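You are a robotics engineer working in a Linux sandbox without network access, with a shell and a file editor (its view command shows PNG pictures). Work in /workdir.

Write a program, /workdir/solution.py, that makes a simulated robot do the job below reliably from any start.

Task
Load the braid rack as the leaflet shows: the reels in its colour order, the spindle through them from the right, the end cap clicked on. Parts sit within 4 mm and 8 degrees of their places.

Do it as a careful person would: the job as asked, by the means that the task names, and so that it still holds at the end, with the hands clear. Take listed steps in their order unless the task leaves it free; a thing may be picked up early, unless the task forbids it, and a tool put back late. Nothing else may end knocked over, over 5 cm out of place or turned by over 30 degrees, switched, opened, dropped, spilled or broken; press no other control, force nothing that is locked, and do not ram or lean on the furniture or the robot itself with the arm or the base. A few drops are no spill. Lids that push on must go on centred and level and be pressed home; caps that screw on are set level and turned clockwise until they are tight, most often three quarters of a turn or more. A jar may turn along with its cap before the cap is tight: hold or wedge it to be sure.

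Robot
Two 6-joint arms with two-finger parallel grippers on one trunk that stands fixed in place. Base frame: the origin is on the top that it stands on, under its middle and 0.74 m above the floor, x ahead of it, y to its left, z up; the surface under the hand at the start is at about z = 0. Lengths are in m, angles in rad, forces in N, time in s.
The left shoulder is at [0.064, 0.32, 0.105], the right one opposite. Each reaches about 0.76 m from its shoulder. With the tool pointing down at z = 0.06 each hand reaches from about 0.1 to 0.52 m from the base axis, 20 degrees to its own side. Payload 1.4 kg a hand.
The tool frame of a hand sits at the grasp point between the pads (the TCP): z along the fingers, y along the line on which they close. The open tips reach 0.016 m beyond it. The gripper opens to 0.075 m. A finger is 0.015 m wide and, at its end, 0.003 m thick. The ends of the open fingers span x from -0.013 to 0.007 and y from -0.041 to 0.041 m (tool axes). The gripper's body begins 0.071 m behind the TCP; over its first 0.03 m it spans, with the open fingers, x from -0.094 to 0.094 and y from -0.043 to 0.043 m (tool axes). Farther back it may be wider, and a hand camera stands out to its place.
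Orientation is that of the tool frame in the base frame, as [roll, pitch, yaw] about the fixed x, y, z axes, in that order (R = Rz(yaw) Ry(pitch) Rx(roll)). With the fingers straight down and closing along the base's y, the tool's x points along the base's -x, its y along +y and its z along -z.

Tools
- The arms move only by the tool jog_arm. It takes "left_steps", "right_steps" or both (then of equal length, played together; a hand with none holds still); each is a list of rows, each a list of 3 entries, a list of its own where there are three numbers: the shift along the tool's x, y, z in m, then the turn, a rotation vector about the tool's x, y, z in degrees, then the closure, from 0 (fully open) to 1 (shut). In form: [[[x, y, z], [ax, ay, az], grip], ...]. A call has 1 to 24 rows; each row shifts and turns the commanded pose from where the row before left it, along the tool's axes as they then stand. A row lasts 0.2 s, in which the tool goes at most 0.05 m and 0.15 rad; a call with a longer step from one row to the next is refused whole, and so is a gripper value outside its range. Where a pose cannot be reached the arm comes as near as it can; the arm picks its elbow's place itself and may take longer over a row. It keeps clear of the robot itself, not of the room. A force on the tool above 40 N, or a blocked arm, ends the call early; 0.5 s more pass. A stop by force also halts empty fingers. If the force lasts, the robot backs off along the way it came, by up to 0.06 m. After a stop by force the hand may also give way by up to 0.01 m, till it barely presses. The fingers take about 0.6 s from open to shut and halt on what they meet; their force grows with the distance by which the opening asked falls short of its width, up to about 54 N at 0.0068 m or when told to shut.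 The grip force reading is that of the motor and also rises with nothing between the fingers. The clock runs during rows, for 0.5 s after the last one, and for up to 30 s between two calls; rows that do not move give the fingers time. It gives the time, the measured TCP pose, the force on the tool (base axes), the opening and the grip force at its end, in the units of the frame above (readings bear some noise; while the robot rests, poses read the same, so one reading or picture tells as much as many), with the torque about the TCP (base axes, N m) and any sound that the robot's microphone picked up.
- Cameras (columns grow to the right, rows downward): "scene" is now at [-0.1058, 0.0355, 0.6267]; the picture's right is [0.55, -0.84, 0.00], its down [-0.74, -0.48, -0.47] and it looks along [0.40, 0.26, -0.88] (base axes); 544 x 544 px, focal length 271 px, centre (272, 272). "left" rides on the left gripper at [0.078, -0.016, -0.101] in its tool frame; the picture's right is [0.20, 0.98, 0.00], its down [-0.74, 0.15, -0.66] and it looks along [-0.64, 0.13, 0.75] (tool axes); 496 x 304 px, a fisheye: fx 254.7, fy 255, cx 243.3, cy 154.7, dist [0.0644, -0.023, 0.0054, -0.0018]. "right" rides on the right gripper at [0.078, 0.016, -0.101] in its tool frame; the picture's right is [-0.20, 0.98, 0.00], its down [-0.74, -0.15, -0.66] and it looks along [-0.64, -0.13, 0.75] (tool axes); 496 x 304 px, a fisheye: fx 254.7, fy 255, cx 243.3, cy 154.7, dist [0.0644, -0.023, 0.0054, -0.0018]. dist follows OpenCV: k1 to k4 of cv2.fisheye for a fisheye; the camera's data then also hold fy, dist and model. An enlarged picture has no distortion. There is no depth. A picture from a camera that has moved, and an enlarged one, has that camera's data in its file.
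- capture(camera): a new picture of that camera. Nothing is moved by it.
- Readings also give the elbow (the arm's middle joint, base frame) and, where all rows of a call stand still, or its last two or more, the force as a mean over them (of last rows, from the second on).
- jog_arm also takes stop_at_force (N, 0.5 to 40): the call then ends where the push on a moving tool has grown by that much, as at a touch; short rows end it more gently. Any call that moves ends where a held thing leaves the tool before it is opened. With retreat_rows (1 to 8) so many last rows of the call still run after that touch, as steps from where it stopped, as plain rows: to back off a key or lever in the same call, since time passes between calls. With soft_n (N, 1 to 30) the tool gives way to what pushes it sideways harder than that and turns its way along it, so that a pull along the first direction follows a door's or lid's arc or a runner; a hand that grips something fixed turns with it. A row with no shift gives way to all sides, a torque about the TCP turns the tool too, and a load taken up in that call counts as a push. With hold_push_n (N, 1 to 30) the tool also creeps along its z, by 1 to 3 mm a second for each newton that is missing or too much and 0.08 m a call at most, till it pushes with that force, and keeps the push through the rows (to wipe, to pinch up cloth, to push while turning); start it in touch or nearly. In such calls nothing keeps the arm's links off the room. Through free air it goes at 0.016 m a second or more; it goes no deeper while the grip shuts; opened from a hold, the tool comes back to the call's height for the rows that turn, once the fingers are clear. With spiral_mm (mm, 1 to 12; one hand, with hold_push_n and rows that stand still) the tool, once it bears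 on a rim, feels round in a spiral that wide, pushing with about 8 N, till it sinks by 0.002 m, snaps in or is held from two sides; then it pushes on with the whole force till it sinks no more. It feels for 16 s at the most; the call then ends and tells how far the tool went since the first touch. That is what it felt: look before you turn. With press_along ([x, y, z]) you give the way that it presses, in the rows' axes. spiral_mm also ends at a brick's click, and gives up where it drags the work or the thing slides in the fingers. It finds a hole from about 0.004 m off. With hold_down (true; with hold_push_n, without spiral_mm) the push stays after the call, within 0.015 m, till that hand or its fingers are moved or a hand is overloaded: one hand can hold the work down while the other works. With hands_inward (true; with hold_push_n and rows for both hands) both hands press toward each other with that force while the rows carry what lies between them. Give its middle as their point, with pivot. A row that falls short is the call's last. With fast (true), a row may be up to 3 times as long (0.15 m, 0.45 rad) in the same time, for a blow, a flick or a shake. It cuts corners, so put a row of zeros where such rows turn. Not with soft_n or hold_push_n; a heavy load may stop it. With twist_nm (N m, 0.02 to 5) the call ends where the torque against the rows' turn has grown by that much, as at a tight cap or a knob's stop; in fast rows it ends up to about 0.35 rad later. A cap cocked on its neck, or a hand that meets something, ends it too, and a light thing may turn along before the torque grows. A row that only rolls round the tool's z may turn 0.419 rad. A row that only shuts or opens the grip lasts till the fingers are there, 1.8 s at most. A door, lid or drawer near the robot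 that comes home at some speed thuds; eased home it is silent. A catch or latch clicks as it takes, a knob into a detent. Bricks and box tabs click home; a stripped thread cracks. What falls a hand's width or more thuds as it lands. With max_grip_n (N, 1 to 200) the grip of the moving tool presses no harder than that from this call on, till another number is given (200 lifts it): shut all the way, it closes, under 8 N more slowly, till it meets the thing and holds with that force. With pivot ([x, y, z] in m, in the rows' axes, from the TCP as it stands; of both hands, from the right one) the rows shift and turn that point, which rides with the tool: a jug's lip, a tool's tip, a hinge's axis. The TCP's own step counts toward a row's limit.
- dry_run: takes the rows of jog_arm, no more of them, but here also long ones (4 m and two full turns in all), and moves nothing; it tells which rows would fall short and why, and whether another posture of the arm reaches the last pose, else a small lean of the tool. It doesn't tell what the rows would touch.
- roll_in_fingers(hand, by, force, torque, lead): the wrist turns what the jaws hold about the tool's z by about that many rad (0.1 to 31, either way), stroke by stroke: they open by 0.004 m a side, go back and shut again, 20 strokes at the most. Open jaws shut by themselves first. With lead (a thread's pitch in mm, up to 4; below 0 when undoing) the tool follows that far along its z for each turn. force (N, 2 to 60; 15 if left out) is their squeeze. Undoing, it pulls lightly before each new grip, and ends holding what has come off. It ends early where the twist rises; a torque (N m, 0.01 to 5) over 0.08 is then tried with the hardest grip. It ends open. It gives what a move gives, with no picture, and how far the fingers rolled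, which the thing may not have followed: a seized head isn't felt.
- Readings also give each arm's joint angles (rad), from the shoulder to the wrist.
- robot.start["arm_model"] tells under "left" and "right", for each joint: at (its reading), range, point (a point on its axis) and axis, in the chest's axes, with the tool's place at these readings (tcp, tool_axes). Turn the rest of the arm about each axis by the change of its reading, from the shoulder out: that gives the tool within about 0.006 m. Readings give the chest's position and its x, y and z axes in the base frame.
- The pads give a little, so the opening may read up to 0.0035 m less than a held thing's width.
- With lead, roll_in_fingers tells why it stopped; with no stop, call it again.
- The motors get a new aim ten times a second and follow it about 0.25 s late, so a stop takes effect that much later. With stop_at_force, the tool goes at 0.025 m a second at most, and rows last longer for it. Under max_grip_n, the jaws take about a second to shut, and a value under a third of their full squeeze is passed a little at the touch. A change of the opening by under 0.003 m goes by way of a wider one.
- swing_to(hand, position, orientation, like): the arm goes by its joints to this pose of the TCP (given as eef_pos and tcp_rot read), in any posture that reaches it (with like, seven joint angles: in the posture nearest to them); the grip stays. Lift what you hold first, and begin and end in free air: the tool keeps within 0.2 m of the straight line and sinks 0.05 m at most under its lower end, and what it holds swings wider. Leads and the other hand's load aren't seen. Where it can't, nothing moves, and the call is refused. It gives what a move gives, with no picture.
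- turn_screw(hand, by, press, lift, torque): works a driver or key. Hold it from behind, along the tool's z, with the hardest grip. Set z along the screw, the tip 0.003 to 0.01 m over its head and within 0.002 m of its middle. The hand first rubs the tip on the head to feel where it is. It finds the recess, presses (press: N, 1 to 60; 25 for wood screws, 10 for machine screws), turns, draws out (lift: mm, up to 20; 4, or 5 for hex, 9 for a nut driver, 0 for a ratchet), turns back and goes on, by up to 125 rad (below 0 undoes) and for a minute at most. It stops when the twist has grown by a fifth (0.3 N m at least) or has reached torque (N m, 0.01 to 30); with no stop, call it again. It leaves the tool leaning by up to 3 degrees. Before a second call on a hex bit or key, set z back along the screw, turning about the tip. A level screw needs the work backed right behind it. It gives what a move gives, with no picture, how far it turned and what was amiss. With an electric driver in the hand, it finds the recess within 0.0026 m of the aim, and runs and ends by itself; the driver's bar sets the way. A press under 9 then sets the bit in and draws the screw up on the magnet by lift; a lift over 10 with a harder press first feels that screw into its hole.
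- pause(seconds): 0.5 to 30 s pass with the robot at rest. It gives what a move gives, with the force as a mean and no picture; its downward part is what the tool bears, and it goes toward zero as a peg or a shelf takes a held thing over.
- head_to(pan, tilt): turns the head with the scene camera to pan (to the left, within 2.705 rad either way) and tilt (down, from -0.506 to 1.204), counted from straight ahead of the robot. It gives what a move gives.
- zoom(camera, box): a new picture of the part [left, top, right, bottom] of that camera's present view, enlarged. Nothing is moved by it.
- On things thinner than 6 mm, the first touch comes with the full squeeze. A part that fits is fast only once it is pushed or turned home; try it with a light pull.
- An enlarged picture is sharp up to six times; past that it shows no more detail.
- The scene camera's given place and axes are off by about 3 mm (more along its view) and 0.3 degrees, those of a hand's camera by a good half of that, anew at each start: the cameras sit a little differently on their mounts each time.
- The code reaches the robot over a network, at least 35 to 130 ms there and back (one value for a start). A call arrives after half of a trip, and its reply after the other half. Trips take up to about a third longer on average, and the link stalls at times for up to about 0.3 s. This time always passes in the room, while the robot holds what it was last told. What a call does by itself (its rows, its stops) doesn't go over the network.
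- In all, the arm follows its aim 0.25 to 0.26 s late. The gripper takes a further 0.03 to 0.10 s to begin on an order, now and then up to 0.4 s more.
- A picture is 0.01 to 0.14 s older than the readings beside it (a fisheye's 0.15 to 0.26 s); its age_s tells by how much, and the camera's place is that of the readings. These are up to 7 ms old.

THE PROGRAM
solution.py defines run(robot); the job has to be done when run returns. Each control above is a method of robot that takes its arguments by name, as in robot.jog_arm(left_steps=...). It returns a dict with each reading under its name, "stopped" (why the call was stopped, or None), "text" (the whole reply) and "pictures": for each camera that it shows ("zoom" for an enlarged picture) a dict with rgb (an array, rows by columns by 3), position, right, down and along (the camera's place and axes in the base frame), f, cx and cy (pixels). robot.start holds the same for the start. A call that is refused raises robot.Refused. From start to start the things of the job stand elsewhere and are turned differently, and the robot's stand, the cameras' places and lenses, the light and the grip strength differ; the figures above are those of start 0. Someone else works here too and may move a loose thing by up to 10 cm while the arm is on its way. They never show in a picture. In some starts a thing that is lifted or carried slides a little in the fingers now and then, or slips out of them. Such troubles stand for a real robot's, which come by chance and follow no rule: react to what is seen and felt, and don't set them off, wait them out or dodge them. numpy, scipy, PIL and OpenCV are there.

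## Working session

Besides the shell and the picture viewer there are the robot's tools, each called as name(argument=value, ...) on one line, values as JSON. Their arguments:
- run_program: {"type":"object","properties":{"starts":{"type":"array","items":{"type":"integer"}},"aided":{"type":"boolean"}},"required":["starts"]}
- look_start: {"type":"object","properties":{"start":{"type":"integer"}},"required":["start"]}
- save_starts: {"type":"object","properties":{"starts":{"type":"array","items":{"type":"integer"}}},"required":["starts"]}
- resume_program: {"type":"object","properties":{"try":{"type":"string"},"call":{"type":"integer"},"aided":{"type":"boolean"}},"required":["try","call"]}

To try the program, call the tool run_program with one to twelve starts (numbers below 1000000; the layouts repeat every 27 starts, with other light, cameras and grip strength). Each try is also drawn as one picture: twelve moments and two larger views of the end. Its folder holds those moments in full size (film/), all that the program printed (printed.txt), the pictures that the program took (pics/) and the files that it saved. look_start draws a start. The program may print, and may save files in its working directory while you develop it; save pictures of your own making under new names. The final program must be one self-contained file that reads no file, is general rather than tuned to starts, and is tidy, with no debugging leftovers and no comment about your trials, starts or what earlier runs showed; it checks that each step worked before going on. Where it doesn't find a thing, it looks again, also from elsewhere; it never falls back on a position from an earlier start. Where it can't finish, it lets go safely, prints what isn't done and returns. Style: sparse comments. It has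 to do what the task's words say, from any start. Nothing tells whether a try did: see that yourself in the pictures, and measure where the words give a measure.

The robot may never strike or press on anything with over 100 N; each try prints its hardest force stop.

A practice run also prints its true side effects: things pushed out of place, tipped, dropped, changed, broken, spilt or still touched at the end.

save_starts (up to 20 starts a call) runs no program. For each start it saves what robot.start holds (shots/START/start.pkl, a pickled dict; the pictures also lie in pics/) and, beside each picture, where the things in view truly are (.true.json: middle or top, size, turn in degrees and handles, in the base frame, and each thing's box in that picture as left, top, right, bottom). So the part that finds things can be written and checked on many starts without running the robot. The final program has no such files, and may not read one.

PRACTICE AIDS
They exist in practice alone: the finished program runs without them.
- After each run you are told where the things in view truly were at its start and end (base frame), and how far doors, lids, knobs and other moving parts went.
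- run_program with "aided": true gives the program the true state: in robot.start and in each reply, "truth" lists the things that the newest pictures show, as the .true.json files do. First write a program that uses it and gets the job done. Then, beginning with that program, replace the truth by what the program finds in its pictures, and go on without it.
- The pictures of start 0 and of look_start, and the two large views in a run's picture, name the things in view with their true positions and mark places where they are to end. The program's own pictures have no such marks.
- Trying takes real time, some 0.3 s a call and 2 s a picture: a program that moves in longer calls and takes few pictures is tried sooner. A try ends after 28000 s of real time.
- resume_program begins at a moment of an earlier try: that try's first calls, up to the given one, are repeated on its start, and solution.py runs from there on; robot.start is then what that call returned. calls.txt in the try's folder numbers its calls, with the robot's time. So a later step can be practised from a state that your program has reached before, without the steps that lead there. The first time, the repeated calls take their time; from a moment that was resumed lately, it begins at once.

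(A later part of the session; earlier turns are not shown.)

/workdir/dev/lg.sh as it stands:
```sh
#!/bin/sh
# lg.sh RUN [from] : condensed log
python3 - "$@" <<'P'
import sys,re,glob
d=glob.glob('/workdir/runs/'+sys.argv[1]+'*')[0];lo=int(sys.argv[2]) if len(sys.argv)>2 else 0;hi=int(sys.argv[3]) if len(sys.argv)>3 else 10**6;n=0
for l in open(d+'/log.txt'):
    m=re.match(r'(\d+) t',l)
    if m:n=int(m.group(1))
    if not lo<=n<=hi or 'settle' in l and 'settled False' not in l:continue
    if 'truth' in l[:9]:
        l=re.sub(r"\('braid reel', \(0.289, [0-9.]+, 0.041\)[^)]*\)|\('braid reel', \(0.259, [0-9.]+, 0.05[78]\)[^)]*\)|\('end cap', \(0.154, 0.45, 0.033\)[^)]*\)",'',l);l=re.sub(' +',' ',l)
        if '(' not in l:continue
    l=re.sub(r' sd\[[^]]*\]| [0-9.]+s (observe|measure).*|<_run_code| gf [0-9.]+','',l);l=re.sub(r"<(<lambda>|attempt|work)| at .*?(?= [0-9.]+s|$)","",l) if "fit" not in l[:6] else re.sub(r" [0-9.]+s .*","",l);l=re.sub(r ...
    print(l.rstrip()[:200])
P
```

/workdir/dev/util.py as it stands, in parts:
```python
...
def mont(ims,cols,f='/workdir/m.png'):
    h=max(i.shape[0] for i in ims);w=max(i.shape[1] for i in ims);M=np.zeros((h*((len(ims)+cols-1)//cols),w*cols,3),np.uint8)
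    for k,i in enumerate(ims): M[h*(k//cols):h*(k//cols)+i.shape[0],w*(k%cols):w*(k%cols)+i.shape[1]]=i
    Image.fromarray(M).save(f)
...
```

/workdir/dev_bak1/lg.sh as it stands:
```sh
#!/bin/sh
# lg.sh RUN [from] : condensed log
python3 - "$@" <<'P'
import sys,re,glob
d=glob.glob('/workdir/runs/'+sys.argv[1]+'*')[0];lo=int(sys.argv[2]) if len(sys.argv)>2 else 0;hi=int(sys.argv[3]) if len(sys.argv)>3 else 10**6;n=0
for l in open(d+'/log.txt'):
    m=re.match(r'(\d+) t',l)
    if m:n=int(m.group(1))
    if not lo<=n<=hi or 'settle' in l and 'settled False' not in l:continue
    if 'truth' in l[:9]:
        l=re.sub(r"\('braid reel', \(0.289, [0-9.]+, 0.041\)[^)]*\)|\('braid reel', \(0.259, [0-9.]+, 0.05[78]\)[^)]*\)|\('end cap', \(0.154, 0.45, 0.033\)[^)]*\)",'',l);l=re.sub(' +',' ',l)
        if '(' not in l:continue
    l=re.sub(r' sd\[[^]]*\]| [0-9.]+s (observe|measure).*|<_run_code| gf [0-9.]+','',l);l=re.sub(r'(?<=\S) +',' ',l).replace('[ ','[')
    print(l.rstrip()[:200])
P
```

View /workdir/m.png

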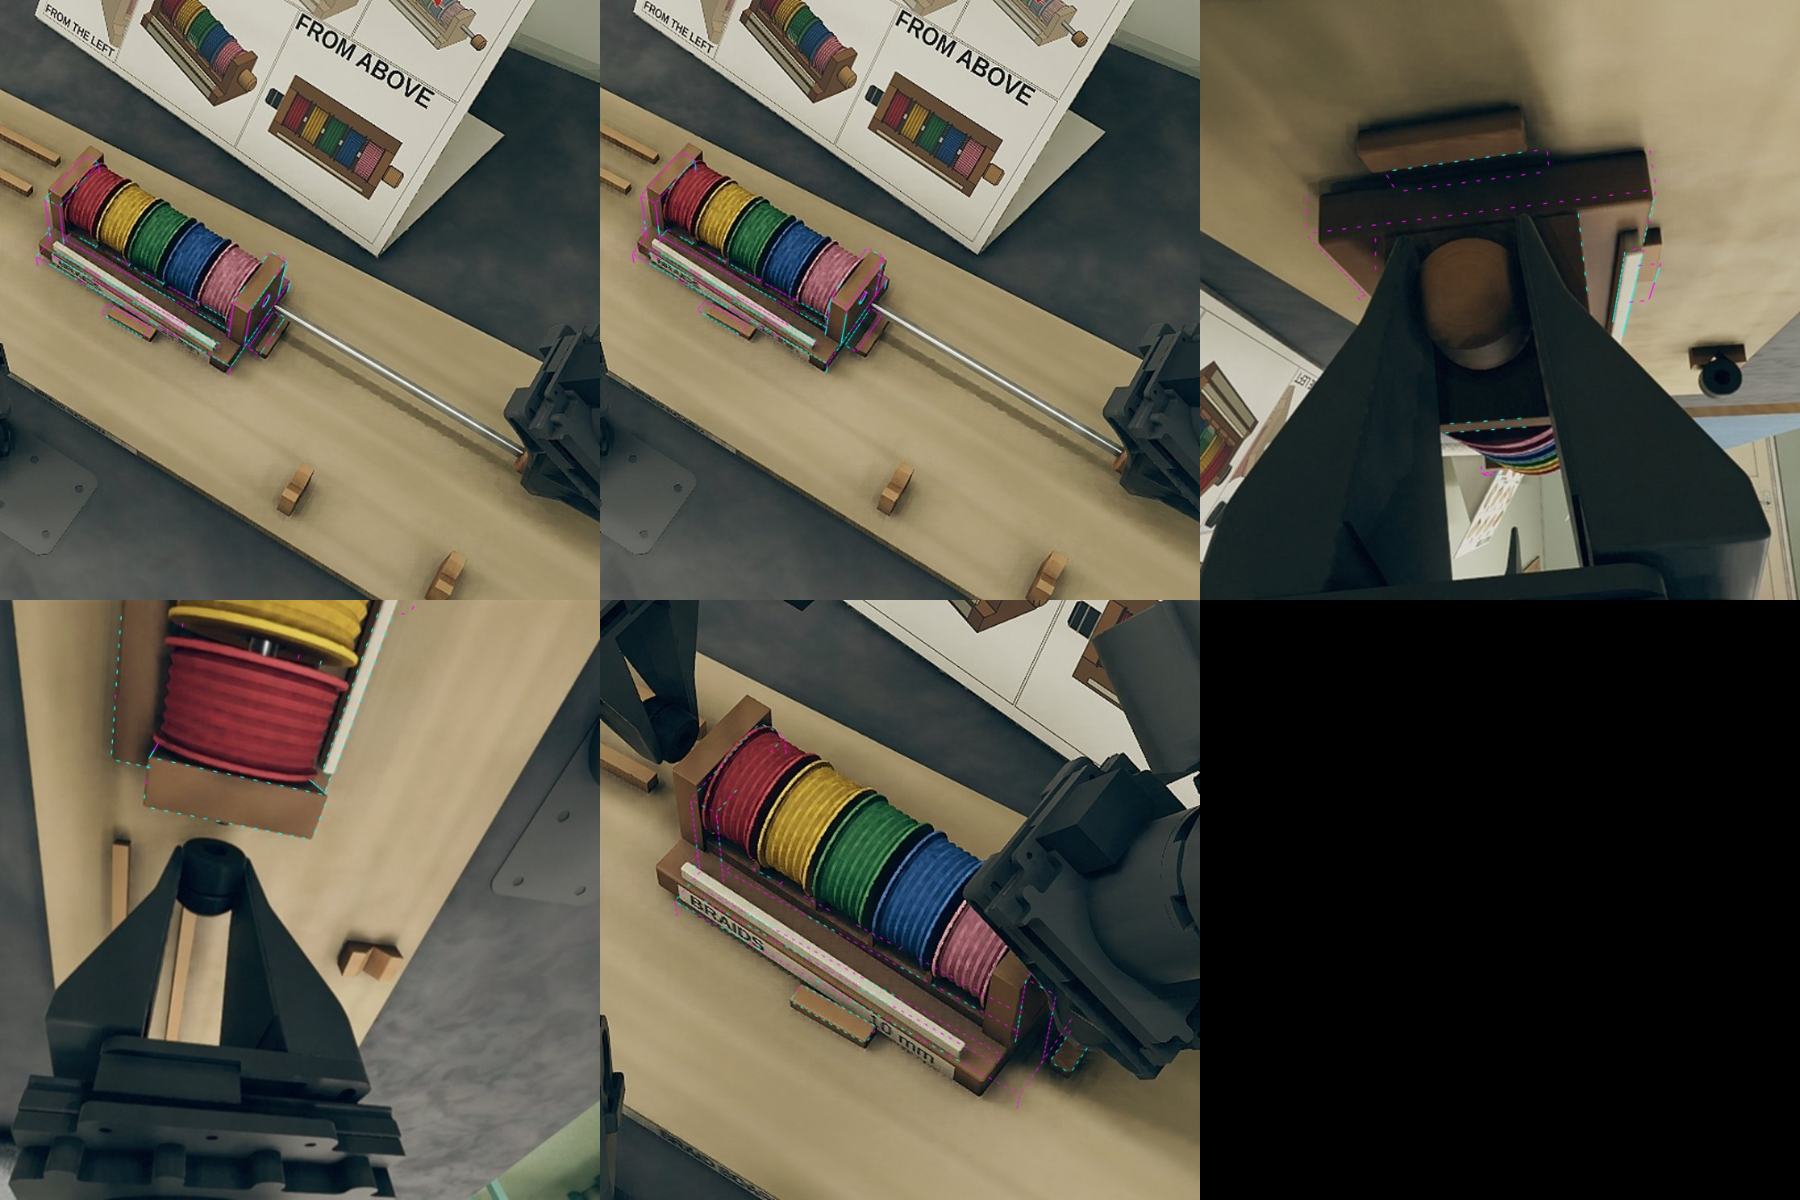

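```bash
cd /workdir; dev/lg.sh 022_start100 0 181 | grep -v "fit.*reel" | cut -c1-170
```

```text
  fit001 rack call2 share 0.84 sup 515 chi 2 d[4.8 -2.3 3.2 -0.1 -0.2 -2.1] at [258.9 247.9 13.2] ax[-0.1 -0. ]
  fit002 rack call2 share 0.84 sup 516 chi 0 d[-0. -0.1 0.1 -0. -0. -0. ] at [258.8 247.8 13.3] ax[-0.1 -0.1]
4 t10.4 r travel<calibrate tcp[255.2 166.1 129.4] lag[-3.8 -1.1 -0.1][-0.8 0.6 0.5] F[0. -1.2 -0.1] gap 74.8
  fit003 rack call5 share 0.74 sup 347 chi 17 d[-0.6 23.8 19.1 5.6 -2.2 -4.7] at [258.2 271.7 32.3] ax[-4.7 5.6]
6 t17.3 r travel<calibrate tcp[257. 59.2 117.9] lag[0.1 2.4 3.1][0.8 -0.1 0.5] F[1.4 1.3 0.6] gap 74.8
  fit004 rack call7 share 0.70 sup 303 chi 12 d[-9.9 -1.8 -5.1 0.4 -0.2 0. ] at [249. 246.1 8.2] ax[-0.1 0.3]
  fit005 other call8 share 0.91 sup 75 chi 4 d[1.8 -0.6 -2.6 -0.1 0. 0.1] at [266.6 59.2 125.2] ax[89.4 0.1]
9 t21.1 r travel<park tcp[256.7 -130.5 134.9] lag[0.3 -2.3 2.5][-0.5 -0.3 0.6] F[0.5 2.1 0.8] gap 74.8
11 t28.1 l travel<calibrate tcp[259.2 215.7 137.6] lag[-0.5 0.8 -0.4][0.3 0.2 0.7] F[0.9 0.2 0.8] gap 75.1
  fit006 rack call12 share 0.72 sup 386 chi 5 d[2.9 6.3 0.8 1. -3. -3.9] at [261.7 254.1 14.1] ax[-4. 1.1]
13 t33.3 l travel<calibrate tcp[260.3 269.5 137. ] lag[-1.6 2. -1.2][1. 0.5 -0.7] F[0.8 0.2 2.1] gap 75.1
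  fit007 rack call14 share 0.76 sup 245 chi 1 d[1.3 0.3 0.6 0.1 -0.4 0.1] at [260.2 248.1 13.9] ax[0. 0.]
  fit008 other call15 share 0.89 sup 73 chi 4 d[-2.7 0.8 1.4 -0. -0.1 0. ] at [258.9 272.5 136.1] ax[91.1 -0.4]
  fit017 cap call21 share 0.42 sup 32 chi 0 d[0.8 -2.3 -0.6 0.1 0.1 90.4] at [259.7 199.2 31.8] ax[0.4 0.2]
  fit018 cap call21 share 0.41 sup 33 chi 0 d[-0.1 0.1 0.1 0. 0. -0.1] at [259.6 199.3 31.8] ax[0.3 0.2]
  fit019 cap call22 share 0.29 sup 30 chi 1 d[-2.8 0.3 1.3 -0.1 0.1 -99.5] at [558.3 104.8 33.6] ax[170.5 -0.2]
  fit020 cap call22 share 0.29 sup 30 chi 0 d[-0. 0.2 -0. -0. 0. -0.1] at [558.2 104.6 33.6] ax[170.4 -0.2]
  fit021 cap call23 share 0.51 sup 13 chi 4 d[15. -1.7 -6.1 0.3 0.3 84.7] at [268.3 255. 26.2] ax[-5.3 0.4]
  fit022 cap call23 share 0.49 sup 12 chi 0 d[0.6 -0.3 0.2 -0. -0. 0.4] at [268.8 254.6 26.5] ax[-5. 0.4]
  fit023 cap call25 share 0.20 sup 11 chi 4 d[6.2 -15.2 -1. 0. 0. 85.5] at [234.8 331.8 31.3] ax[-4.5 0.1]
  fit024 cap call25 share 0.13 sup 7 chi 0 d[-0.6 -0.2 -0. 0. 0. -0.1] at [234.3 331.6 31.2] ax[-4.7 0.1]
  fit025 cap call26 share 0.46 sup 34 chi 6 d[-13.5 12.6 7.8 -0. 0.6 -178.8] at [272.6 267.5 40.2] ax[91.2 -0.4]
  fit026 cap call26 share 0.31 sup 23 chi 0 d[0.4 0. 0.1 -0.4 0. 0.3] at [272.6 267.9 40.3] ax[91.6 -0.7]
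  fit027 cap call27 share 0.54 sup 21 chi 8 d[14.8 15.3 -8.5 0. 0. -178.4] at [273.3 279.2 23.8] ax[91.6 -0. ]
  fit028 cap call27 share 0.37 sup 15 chi 0 d[0.2 -0.1 0.1 -0.1 -0. 0.4] at [273.3 279.4 23.9] ax[92. -0.1]
28 t78.7 l travel<survey tcp[286.2 443.7 138.1] lag[1.6 1.7 -1.1][-0.1 -0.5 -0.7] F[-1.2 -0.9 -0.1] gap 75.1
  fit030 cap call31 share 0.77 sup 86 chi 1 d[-3.9 -5.4 -1.7 -0.8 -0.8 92.6] at [152.6 441.9 30.6] ax[2.6 -1. ]
  fit031 cap call31 share 0.74 sup 82 chi 0 d[0.3 -0.2 0.5 -0.2 0. 0.1] at [152.9 441.7 31.1] ax[2.7 -1.3]
32 t87.5 l travel<survey tcp[289.5 566.5 138.6] lag[0. -0.2 -2.4][-0.6 -0.2 -0.7] F[-1.5 -2.1 -1.3] gap 75.1
##### checkpoint red call 35
36 t96.2 l travel<pick<load_reel tcp[286. 457.1 121.6] lag[0.7 3.9 0.3][1. -0.6 0.8] F[0.5 0.1 1.1] gap 75.1
38 t99.4 l move<pick<load_reel tcp[284.9 458.1 72.3] lag[1.6 3.1 0.1][0.8 -0.5 0.6] F[1.4 0.9 -0.8] gap 75.1
44 t105.4 l move<pick<load_reel tcp[284.4 462.3 48.9] lag[0.7 -0. -1.7][0.1 -0.2 -0.5] F[-0.8 -0.9 0.6] gap 75.1
46 t108.4 l set_grip<pick<load_reel tcp[284. 462.2 47.5] lag[1.9 -0.2 -1.7][-0.1 -0.4 -0.3] F[0.8 -0.4 2.5] gap 52.8 {'max_grip_n': 30}
47 t110.0 l move<pick<load_reel tcp[287.6 463.2 120.4] lag[-2.2 -0.5 1.6][-0.3 0.2 -0.3] F[-0.3 -0.3 -1.1] gap 52.8
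48 t112.3 l travel<load_reel tcp[259.5 292.7 123.9] lag[-2.3 3.4 1.4][0.6 -0.2 0.5] F[1. 0.3 0.3] gap 52.8
  fit039 rack call49 share 0.74 sup 182 chi 1 d[-3.8 1.9 0.6 0.4 0.3 -0.4] at [255.1 249.7 13.9] ax[-0.5 0.3]
50 t115.4 l move<bring<load_reel tcp[260.2 290.8 120.9] lag[-1.5 3.3 -0.1][0.7 -0.1 0.2] F[0.6 1.2 1.2] gap 52.8
  fit041 rack call52 share 0.72 sup 170 chi 1 d[-0.8 -0.4 -0.1 0. 0. -0.2] at [258.1 247.5 13.2] ax[-0.3 -0.1]
53 t119.2 l move<bring<load_reel tcp[256.8 294.4 87.5] lag[0.7 -0.1 -0.8][0. 0.1 -0.3] F[0.4 -0.4 0. ] gap 52.8
  fit043 rack call55 share 0.65 sup 143 chi 1 d[0.3 1. 0.4 -0. -0.1 0.1] at [259.1 248.9 13.8] ax[0. -0.1]
56 t122.5 l move<bring<load_reel tcp[258.7 298. 86.6] lag[0.2 0. -0.9][0.1 -0.1 -0.4] F[1.8 -1. 0.1] gap 52.8
  fit045 rack call59 share 0.73 sup 156 chi 1 d[1. 0.6 0.2 -0.1 -0.2 0.1] at [259.9 248.4 13.5] ax[0. -0.2]
60 t127.2 l move<bring<load_reel tcp[255.7 298.1 68.7] lag[2.9 -0.5 -0.8][-0. -0.7 -0.3] F[-0.3 -0.8 6.5] gap 52.8
  fit047 rack call62 share 0.69 sup 145 chi 3 d[1.5 0.2 -0.4 -0.2 -0.2 0. ] at [260.4 248. 12.9] ax[-0.1 -0.3]
63 t131.0 l set_grip<load_reel tcp[258.4 297.5 67. ] lag[1.2 0.2 0.5][0. -0.3 -0.1] F[-0.4 0.1 0.6] gap 67.7
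64 t132.6 l move<load_reel tcp[261.4 297.8 131. ] lag[-1.5 -0.8 0.8][0.1 0.3 -0.3] F[-0.1 0.4 0.2] gap 67.7
  fit048 rack call65 share 0.79 sup 154 chi 1 d[-0.7 -1.2 0.1 -0.1 0. -0. ] at [258.2 246.6 13.4] ax[-0.1 -0.2]
##### checkpoint yellow call 65
66 t139.1 l travel<pick<load_reel tcp[281.7 628.6 121.5] lag[1.6 2.4 1.1][0.2 -0.2 -0.8] F[-0.2 -0.8 0. ] gap 74.6
68 t143.0 l move<pick<load_reel tcp[283. 629.3 76.4] lag[1.3 3.4 -2. ][0.2 -0.3 -1. ] F[0. 0.3 1. ] gap 74.6
71 t146.2 l move<pick<load_reel tcp[280.1 630.6 51.5] lag[1.6 2.7 -2.1][0.3 -0.2 -0.1] F[0.1 0.2 -0.2] gap 74.6
73 t149.2 l set_grip<pick<load_reel tcp[281.6 633.2 48.7] lag[2.3 2.1 -0.9][0.3 -0.7 -0.3] F[-0.7 -0.2 0.8] gap 52.9 {'max_grip_n': 30}
74 t150.8 l move<pick<load_reel tcp[281.8 634.7 120.8] lag[-0.2 -1. 3.5][-0.4 0.2 -0.5] F[0.4 0. -0.7] gap 52.9
75 t154.3 l travel<load_reel tcp[259. 269.2 125.9] lag[-0.5 2. -0.6][1. -0.2 0.7] F[0.7 0. 0. ] gap 52.9
  fit054 rack call76 share 0.74 sup 168 chi 0 d[-0.3 -0.6 0.1 0. 0.1 -0.3] at [258.5 247.2 13.4] ax[-0.4 -0.1]
77 t158.1 l move<bring<load_reel tcp[258. 268.5 121. ] lag[0.9 1.1 -0.4][0.8 -0.2 0.4] F[0.6 0.4 0.7] gap 52.9
  fit056 rack call79 share 0.73 sup 164 chi 0 d[-0.8 -0.3 -0.3 -0. 0.1 -0.2] at [258.1 247.5 13. ] ax[-0.3 -0.1]
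80 t162.2 l move<bring<load_reel tcp[258. 270.7 87.5] lag[-0.2 -1.1 -0.9][0.1 0. -0.4] F[-0.6 -0.4 -0.3] gap 52.9
  fit058 rack call82 share 0.76 sup 172 chi 3 d[-0.6 1.3 0.5 -0.1 -0. 0. ] at [258.3 249.2 13.8] ax[-0.1 -0.2]
83 t165.7 l move<bring<load_reel tcp[258.6 271.1 85.6] lag[0.3 0.4 -0. ][0.1 -0.3 -0.3] F[1. -0.2 -0.4] gap 52.9
  fit060 rack call87 share 0.75 sup 172 chi 3 d[1.2 0.7 0.1 -0. -0.3 0.4] at [260. 248.5 13.4] ax[0.4 -0.1]
88 t171.7 l move<bring<load_reel tcp[258.1 271.7 68.4] lag[0.8 0. -0.8][0.2 -0.4 0.2] F[-0.3 -0.3 0.3] gap 52.9
  fit062 rack call89 share 0.74 sup 172 chi 3 d[0.4 1.1 -0.2 -0.1 -0.1 0.2] at [259.3 248.9 13.2] ax[0.1 -0.2]
90 t174.6 l set_grip<load_reel tcp[257.4 270.4 67.3] lag[1. 0.5 0.4][0.2 -0.4 0.2] F[0.2 0.1 0.4] gap 68.0
91 t176.2 l move<load_reel tcp[260.4 270.3 132. ] lag[-2.1 -0.1 0.2][0.1 0.4 -0.3] F[0. 0.9 -0.7] gap 68.0
  fit063 rack call92 share 0.76 sup 162 chi 2 d[-1.4 -1.7 -0.2 -0.1 0.3 -0.4] at [257.4 246.2 13.1] ax[-0.5 -0.2]
##### checkpoint green call 92
93 t181.9 l travel<pick<load_reel tcp[283.1 412.7 123.8] lag[2.2 -1.7 -0.3][-0.2 -0.2 -1.2] F[-1.5 -0.1 -0.9] gap 74.9
95 t185.8 l move<pick<load_reel tcp[287.4 409.7 70.2] lag[1.6 -1. 0.4][0.1 -0.7 0.4] F[-0.7 0.7 -0.6] gap 74.9
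98 t189.1 l move<pick<load_reel tcp[287.8 408.2 47.4] lag[0.4 1.1 -2.3][0.1 -0.1 -0.1] F[-0.3 0.4 0.2] gap 74.9
100 t192.1 l set_grip<pick<load_reel tcp[288.1 409.7 44.5] lag[0.7 -0.1 -1.1][0. -0.4 -0.5] F[1.3 -0.1 -0.2] gap 52.7 {'max_grip_n': 30}
101 t193.7 l move<pick<load_reel tcp[291. 410.8 119.7] lag[-2.4 -0.7 0.3][-0.3 0.6 -0.1] F[-1.7 0.1 -0.9] gap 52.7
102 t196.0 l travel<load_reel tcp[257.6 238.5 126.5] lag[0.6 1. -1.3][0.9 -0.4 0.5] F[-0.5 1.8 -0.9] gap 52.7
  fit069 rack call103 share 0.69 sup 157 chi 0 d[-2.5 -0.2 -0.8 -0.1 0.4 0.2] at [256.3 247.7 12.5] ax[0.1 -0.2]
104 t200.3 l move<bring<load_reel tcp[256.8 237.1 122.2] lag[1.9 0.6 -2.3][0.7 -0.5 0.4] F[-1.1 0.6 0.5] gap 52.7
  fit071 rack call107 share 0.69 sup 154 chi 1 d[-0.9 0.3 -0. -0. 0. -0.1] at [257.9 248.2 13.3] ax[-0.2 -0.1]
108 t205.5 l move<bring<load_reel tcp[258.8 237. 86.8] lag[-0.6 0.5 -1.2][0.1 0.1 -0.3] F[-0.6 -0.3 0.5] gap 52.7
  fit073 rack call109 share 0.74 sup 170 chi 3 d[0.3 1.4 -0.4 0. 0. 0.1] at [259.1 249.3 12.9] ax[0. -0.1]
110 t208.1 l move<bring<load_reel tcp[258.7 239.4 86.4] lag[0.3 0.4 -1.7][0.2 -0.2 -0.4] F[1. -1.2 0.1] gap 52.7
  fit075 rack call116 share 0.73 sup 164 chi 2 d[0.6 0.9 0.3 -0. -0.2 0.4] at [259.4 248.7 13.7] ax[0.3 -0.1]
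117 t215.8 l move<bring<load_reel tcp[258.7 240.4 69.4] lag[0.1 -0.2 -2.6][0.2 -0.1 -0. ] F[-0.3 -0.4 1.1] gap 52.7
  fit077 rack call119 share 0.75 sup 157 chi 2 d[0.7 0.7 -0.2 0.1 0. 0.1] at [259.5 248.5 13.1] ax[0. 0.]
120 t219.5 l set_grip<load_reel tcp[257.3 239.3 66.5] lag[0.7 -0. -1.6][0.3 -0.3 0.1] F[0.6 -0.6 1.3] gap 67.9
121 t221.2 l move<load_reel tcp[260.6 238.5 131.4] lag[-2.3 0.8 0. ][-0. 0.2 0.1] F[-0.5 0.7 -0.9] gap 67.9
  fit078 rack call122 share 0.71 sup 163 chi 3 d[-1. -1.8 -0.2 -0. 0.2 -0.3] at [257.8 246. 13.1] ax[-0.4 -0.1]
##### checkpoint blue call 122
123 t227.7 l travel<pick<load_reel tcp[284.5 573. 125.1] lag[0.6 -0.4 -0.1][0. -0.5 -0.9] F[-1.5 -2. -0.4] gap 75.0
125 t231.6 l move<pick<load_reel tcp[286.9 577. 73.9] lag[0.7 -1.7 -1.3][0.1 -0.5 0.7] F[-0.4 1. 1. ] gap 75.0
130 t236.8 l move<pick<load_reel tcp[287. 575.2 49.3] lag[-0.6 0.3 -1.3][0.2 -0.1 -0.2] F[-0.6 0.3 0.8] gap 75.0
132 t240.3 l set_grip<pick<load_reel tcp[286.4 575.8 47.4] lag[0.6 0.5 -0.2][0.2 -0.5 -0.4] F[-0.1 0.4 -0.3] gap 52.8 {'max_grip_n': 30}
133 t241.9 l move<pick<load_reel tcp[288.3 578.2 121. ] lag[-2.7 -2.3 1.9][-0.2 0.4 -0.6] F[-0.1 -0.3 -0.5] gap 52.8
134 t245.2 l travel<load_reel tcp[258.3 205.2 125.9] lag[0.6 3.1 0.3][0.8 -0.2 0.6] F[0.9 0. 0.8] gap 52.8
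  fit084 rack call135 share 0.65 sup 166 chi 0 d[0.5 -1. 0.4 -0. -0.2 -0. ] at [259.4 246.9 13.8] ax[-0.1 -0.1]
136 t249.5 l move<bring<load_reel tcp[255.2 206.4 121. ] lag[2.6 1.4 0.3][0.2 -0.5 0.4] F[0.9 -0.5 0.4] gap 52.8
  fit086 rack call138 share 0.63 sup 165 chi 0 d[-0.1 0.3 0.1 0. 0. -0.1] at [258.7 248.2 13.4] ax[-0.2 -0.1]
139 t253.8 l move<bring<load_reel tcp[257.6 206. 90.2] lag[0.9 1.6 -3. ][0.3 -0.3 -0. ] F[-0.1 -1.1 1. ] gap 52.8
  fit088 rack call142 share 0.63 sup 158 chi 1 d[0.4 0.6 0.2 -0. -0. 0. ] at [259.3 248.5 13.5] ax[-0.1 -0.1]
143 t258.3 l move<bring<load_reel tcp[258.3 209. 86.9] lag[0.1 0.2 -0.7][0.3 -0. -0.5] F[0.4 -0.2 0.6] gap 52.8
  fit090 rack call145 share 0.65 sup 163 chi 2 d[0.1 -0.9 -0.1 -0. 0. -0. ] at [258.9 246.9 13.2] ax[-0.1 -0.1]
146 t262.5 l move<bring<load_reel tcp[258.3 210.5 68.8] lag[0.5 -0.4 -0.6][0.3 -0.3 -0.4] F[0.5 -0.5 0. ] gap 52.8
  fit092 rack call147 share 0.62 sup 131 chi 6 d[1. 1.7 0. 0.1 -0. 0.3] at [259.8 249.5 13.4] ax[0.2 0. ]
148 t265.5 l set_grip<load_reel tcp[257.4 209.1 68.7] lag[0.6 -0. -0.5][0.3 -0.2 -0.3] F[1.1 -0.3 0.8] gap 67.8
149 t267.1 l move<load_reel tcp[261.5 208.8 134.2] lag[-3. 0.2 -0.4][0.2 0.3 0.1] F[-1.9 1.2 -0.6] gap 67.8
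  fit093 rack call150 share 0.73 sup 210 chi 2 d[0. -1.4 0.2 0.1 -0.1 -0.1] at [258.9 246.5 13.5] ax[-0.2 -0. ]
##### checkpoint pink call 150
151 t272.9 l travel<pick<load_reel tcp[285.4 525.4 123.8] lag[1.5 -4. 0.1][-0.1 -0.4 -1. ] F[-0.6 -1.8 0. ] gap 75.0
153 t276.6 l move<pick<load_reel tcp[284.2 522.2 73.5] lag[2.8 -0.7 -1.7][-0. -0.4 0.5] F[0.1 0.4 0.8] gap 75.0
156 t279.9 l move<pick<load_reel tcp[285.3 522.2 49.2] lag[1.2 -0.9 -2.5][0.2 -0.3 -0.5] F[-0.6 0. 0.9] gap 75.0
158 t282.7 l set_grip<pick<load_reel tcp[285.2 521.1 45.5] lag[2.2 -0.3 -0.7][0.1 -0.5 -0.5] F[-1.3 -1.2 -0.4] gap 52.9 {'max_grip_n': 30}
159 t284.3 l move<pick<load_reel tcp[288.3 525.8 119.5] lag[-2.1 -3.1 2. ][-0.2 0.2 -0.5] F[0.6 -0.1 -0.6] gap 52.9
160 t287.4 l travel<load_reel tcp[258.8 180. 127. ] lag[-1.5 3.1 -0.8][0.8 -0.1 0.5] F[1.4 -1. 1.2] gap 52.9
  fit099 rack call161 share 0.66 sup 161 chi 0 d[-1.2 -0.2 -0.6 0. 0.3 -0. ] at [257.7 247.6 12.7] ax[-0.1 -0.1]
162 t291.9 l move<bring<load_reel tcp[257.2 182.2 122.4] lag[0.4 1.8 -2.1][0.4 -0.4 0.3] F[0. -0.3 0.8] gap 52.9
  fit101 rack call164 share 0.64 sup 147 chi 0 d[-0.4 -0. -0.1 0. 0.1 -0.2] at [258.4 247.8 13.2] ax[-0.3 -0.1]
165 t296.2 l move<bring<load_reel tcp[259.7 184.1 87.8] lag[-1.4 0. -1.9][0.1 -0. -0.2] F[-0.1 -0.3 0.6] gap 52.9
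  fit103 rack call167 share 0.59 sup 106 chi 1 d[0.6 0.3 0.9 -0. -0.2 -0.2] at [259.5 248.2 14.2] ax[-0.3 -0.1]
168 t300.1 l move<bring<load_reel tcp[257.7 183.3 84.8] lag[0.5 -1.5 0.3][0.1 -0.3 -0.1] F[0.2 0.8 -0.7] gap 52.9
   settled False [-1.4 -1.4 0.1] [-0.1 0.1 0.5]
  fit105 rack call174 share 0.58 sup 102 chi 0 d[0.3 0.3 0.1 0. -0. -0. ] at [259.1 248.2 13.5] ax[-0.1 -0.1]
175 t307.7 l move<bring<load_reel tcp[258.3 182.1 69.4] lag[0.4 0.4 -2.1][0.3 -0.4 -0.2] F[-0.8 -1.3 0.5] gap 52.9
  fit107 rack call177 share 0.61 sup 101 chi 2 d[0.7 0.9 -0.1 0.1 -0.1 -0. ] at [259.6 248.8 13.3] ax[-0.1 -0. ]
178 t311.6 l set_grip<load_reel tcp[258.4 181.3 66.5] lag[-0.2 0.4 -0.8][0.5 -0.5 -0.5] F[0.3 -0.9 0.3] gap 67.7
179 t313.2 l move<load_reel tcp[262. 178.9 131.4] lag[-2.5 2.1 0. ][0.3 0.4 0.5] F[-1.1 1.7 -1.5] gap 67.7
  fit108 rack call180 share 0.72 sup 229 chi 1 d[-1.2 -0.8 -0.9 0. 0.3 -0.1] at [257.7 247.1 12.5] ax[-0.2 -0.1]
181 t318.4 l travel<park tcp[260.9 494.8 140.4] lag[-2.4 0. -3.8][-0.2 -0.5 -0.8] F[-0.7 -2. -1.2] gap 74.7
##### checkpoint spindle call 181
  fit110 spindle call183 share 0.71 sup 114 chi 1 d[-2. -1.2 1.9 0.5 0. -1.8] at [154.4 22.7 37.2] ax[0.2 0.5]
  fit111 spindle call183 share 0.71 sup 114 chi 0 d[-0.1 0. 0.1 -0. -0. -0. ] at [154.4 22.7 37.3] ax[0.2 0.4]
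```

```bash
cd /workdir; sed -n 175,200p runs/022_start100/calls.txt; ls runs/022_start100/pics | grep -v json | tr '\n' ' ' | cut -c1-1500; python3 - <<'P'
exec(open('dev/util.py').read())
d='runs/022_start100/'
ims=[np.array(Image.open(d+'film/'+f).convert('RGB')) for f in ('00_0s.png','09_319s.png','10_395s.png','11_465s.png')]
print(ims[0].shape)
ims=[cv2.resize(i[150:250,250:380],(650,500),interpolation=cv2.INTER_CUBIC) for i in ims]
ims+= [cv2.resize(np.array(Image.open(glob.glob(d+f'fit{n}_*.jpg')[0])),(500,500)) for n in (108,111)]
mont(ims,3)
P
```

```text
175 307.7 s jog_arm
176 308.7 s jog_arm
177 308.8 s zoom
178 311.6 s jog_arm
179 313.2 s jog_arm
180 313.3 s zoom
181 318.4 s jog_arm
182 318.5 s capture
183 320.1 s zoom
184 324.3 s jog_arm
185 324.4 s zoom
186 328.5 s jog_arm
187 329.6 s jog_arm
188 330.6 s jog_arm
189 330.7 s zoom
190 332.9 s jog_arm
191 333.9 s jog_arm
192 335.0 s jog_arm
193 336.4 s jog_arm
194 338.0 s jog_arm
195 339.4 s jog_arm
196 339.5 s zoom
197 344.9 s jog_arm
198 345.9 s jog_arm
199 346.0 s zoom
200 349.0 s jog_arm
000_left.png 000_right.png 000_scene.png 001_scene.png 002_zoom.png 003_zoom.png 006_zoom.png 009_zoom.png 010_zoom.png 015_zoom.png 018_zoom.png 019_zoom.png 020_scene.png 021_zoom.png 022_zoom.png 023_zoom.png 025_zoom.png 026_zoom.png 028_zoom.png 029_zoom.png 031_left.png 033_zoom.png 034_zoom.png 035_zoom.png 039_zoom.png 040_left.png 041_zoom.png 044_zoom.png 045_left.png 046_zoom.png 049_zoom.png 056_zoom.png 063_zoom.png 067_zoom.png 070_zoom.png 075_zoom.png 078_zoom.png 082_zoom.png 085_zoom.png 088_zoom.png 095_zoom.png 099_zoom.png 102_zoom.png 108_zoom.png 110_zoom.png 114_zoom.png 116_zoom.png 120_zoom.png 127_zoom.png 131_zoom.png 133_zoom.png 141_zoom.png 144_zoom.png 148_zoom.png 150_zoom.png 156_zoom.png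 163_zoom.png 166_zoom.png 170_zoom.png 174_zoom.png 176_zoom.png 179_zoom.png 182_zoom.png 185_zoom.png 192_zoom.png 195_zoom.png 198_zoom.png 206_zoom.png 209_zoom.png 212_zoom.png 214_scene.png 215_zoom.png 217_zoom.png 221_zoom.png 229_zoom.png 232_zoom.png 235_zoom.png 236_zoom.png 237_zoom.png 241_zoom.png 242_zoom.png 249_zoom.png 253_zoom.png 258_zoom.png 262_zoom.png 266_zoom.png 274_zoom.png 277_zoom.png 279_zoom.png 282_zoom.png 289_zoom.png 292_zoom.png 295_zoom.png 296_zoom.png 297_zoom.png 
(400, 640, 3)
```

View /workdir/m.png

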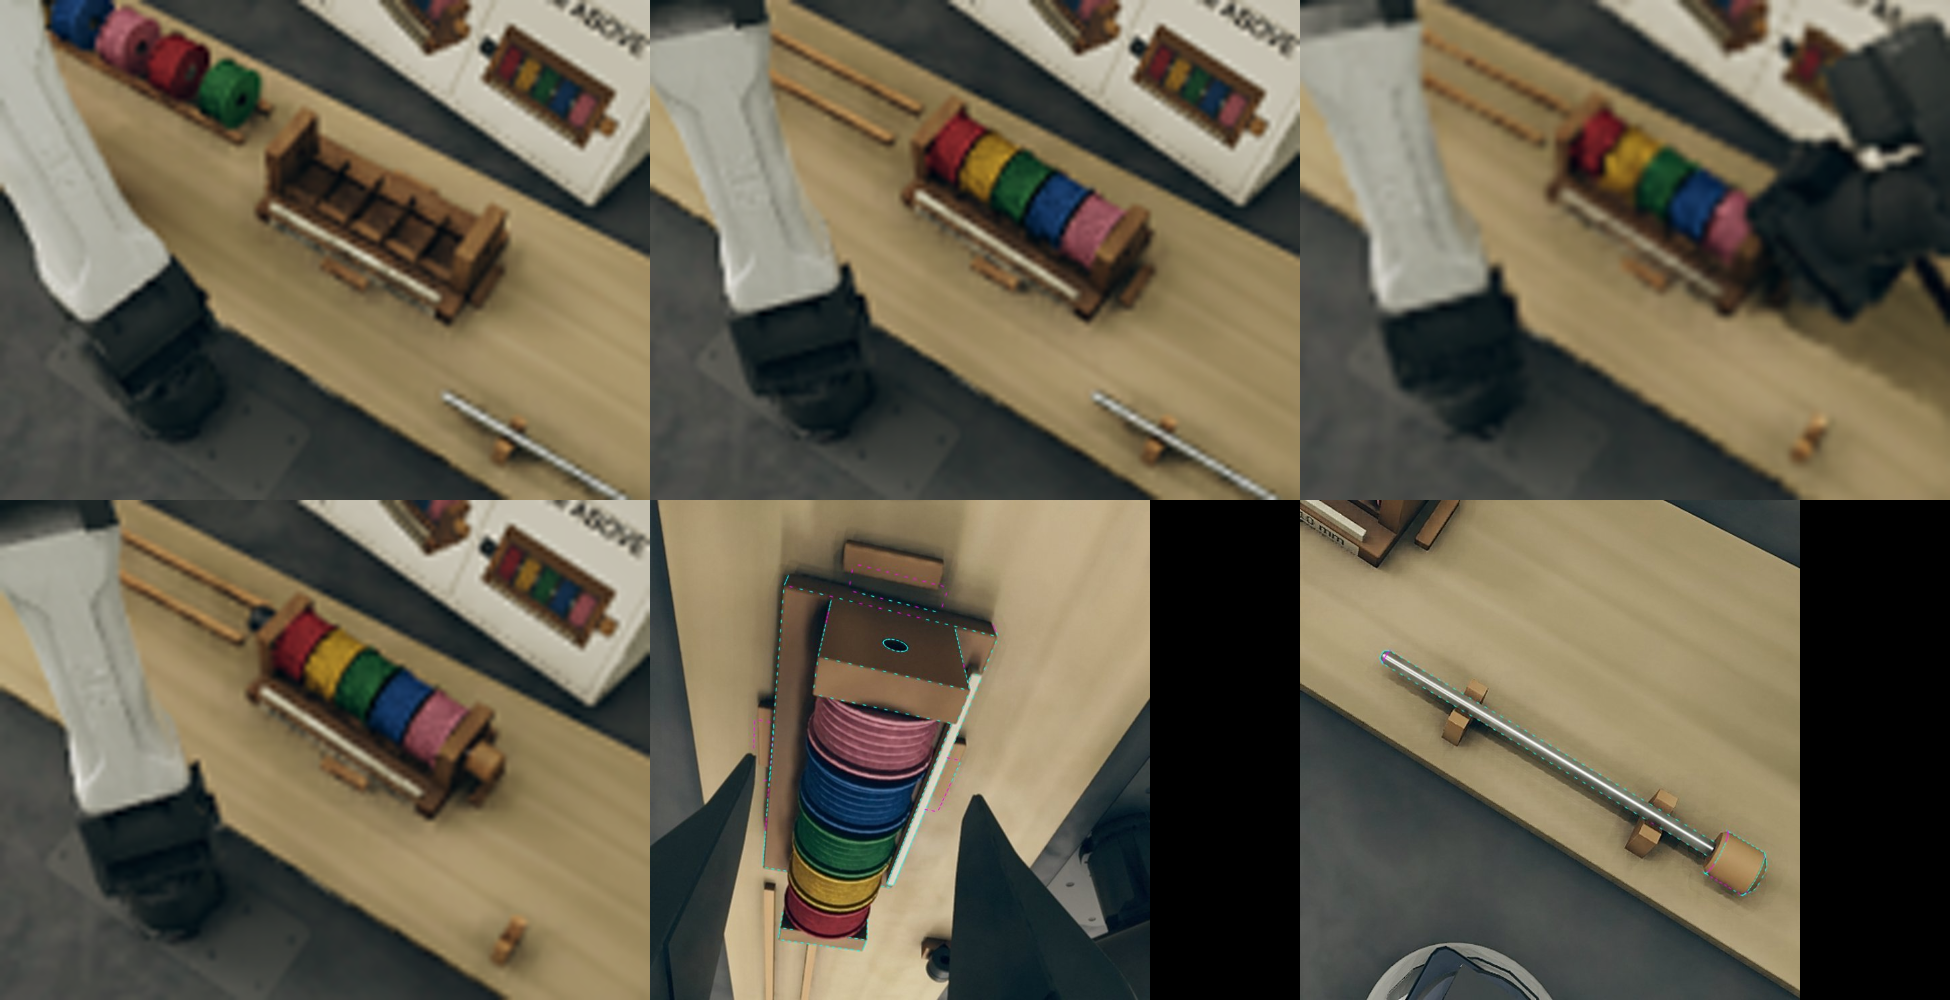

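```bash
cd /workdir; python3 - <<'P'
exec(open('dev/util.py').read())
d='runs/022_start100/'
ims= [cv2.resize(np.array(Image.open(glob.glob(d+f'fit{n:03d}_*.jpg')[0])),(480,480)) for n in (2,3,4,6,7,39,48,63)]
mont(ims,4)
P
```

```text
(no output)
```

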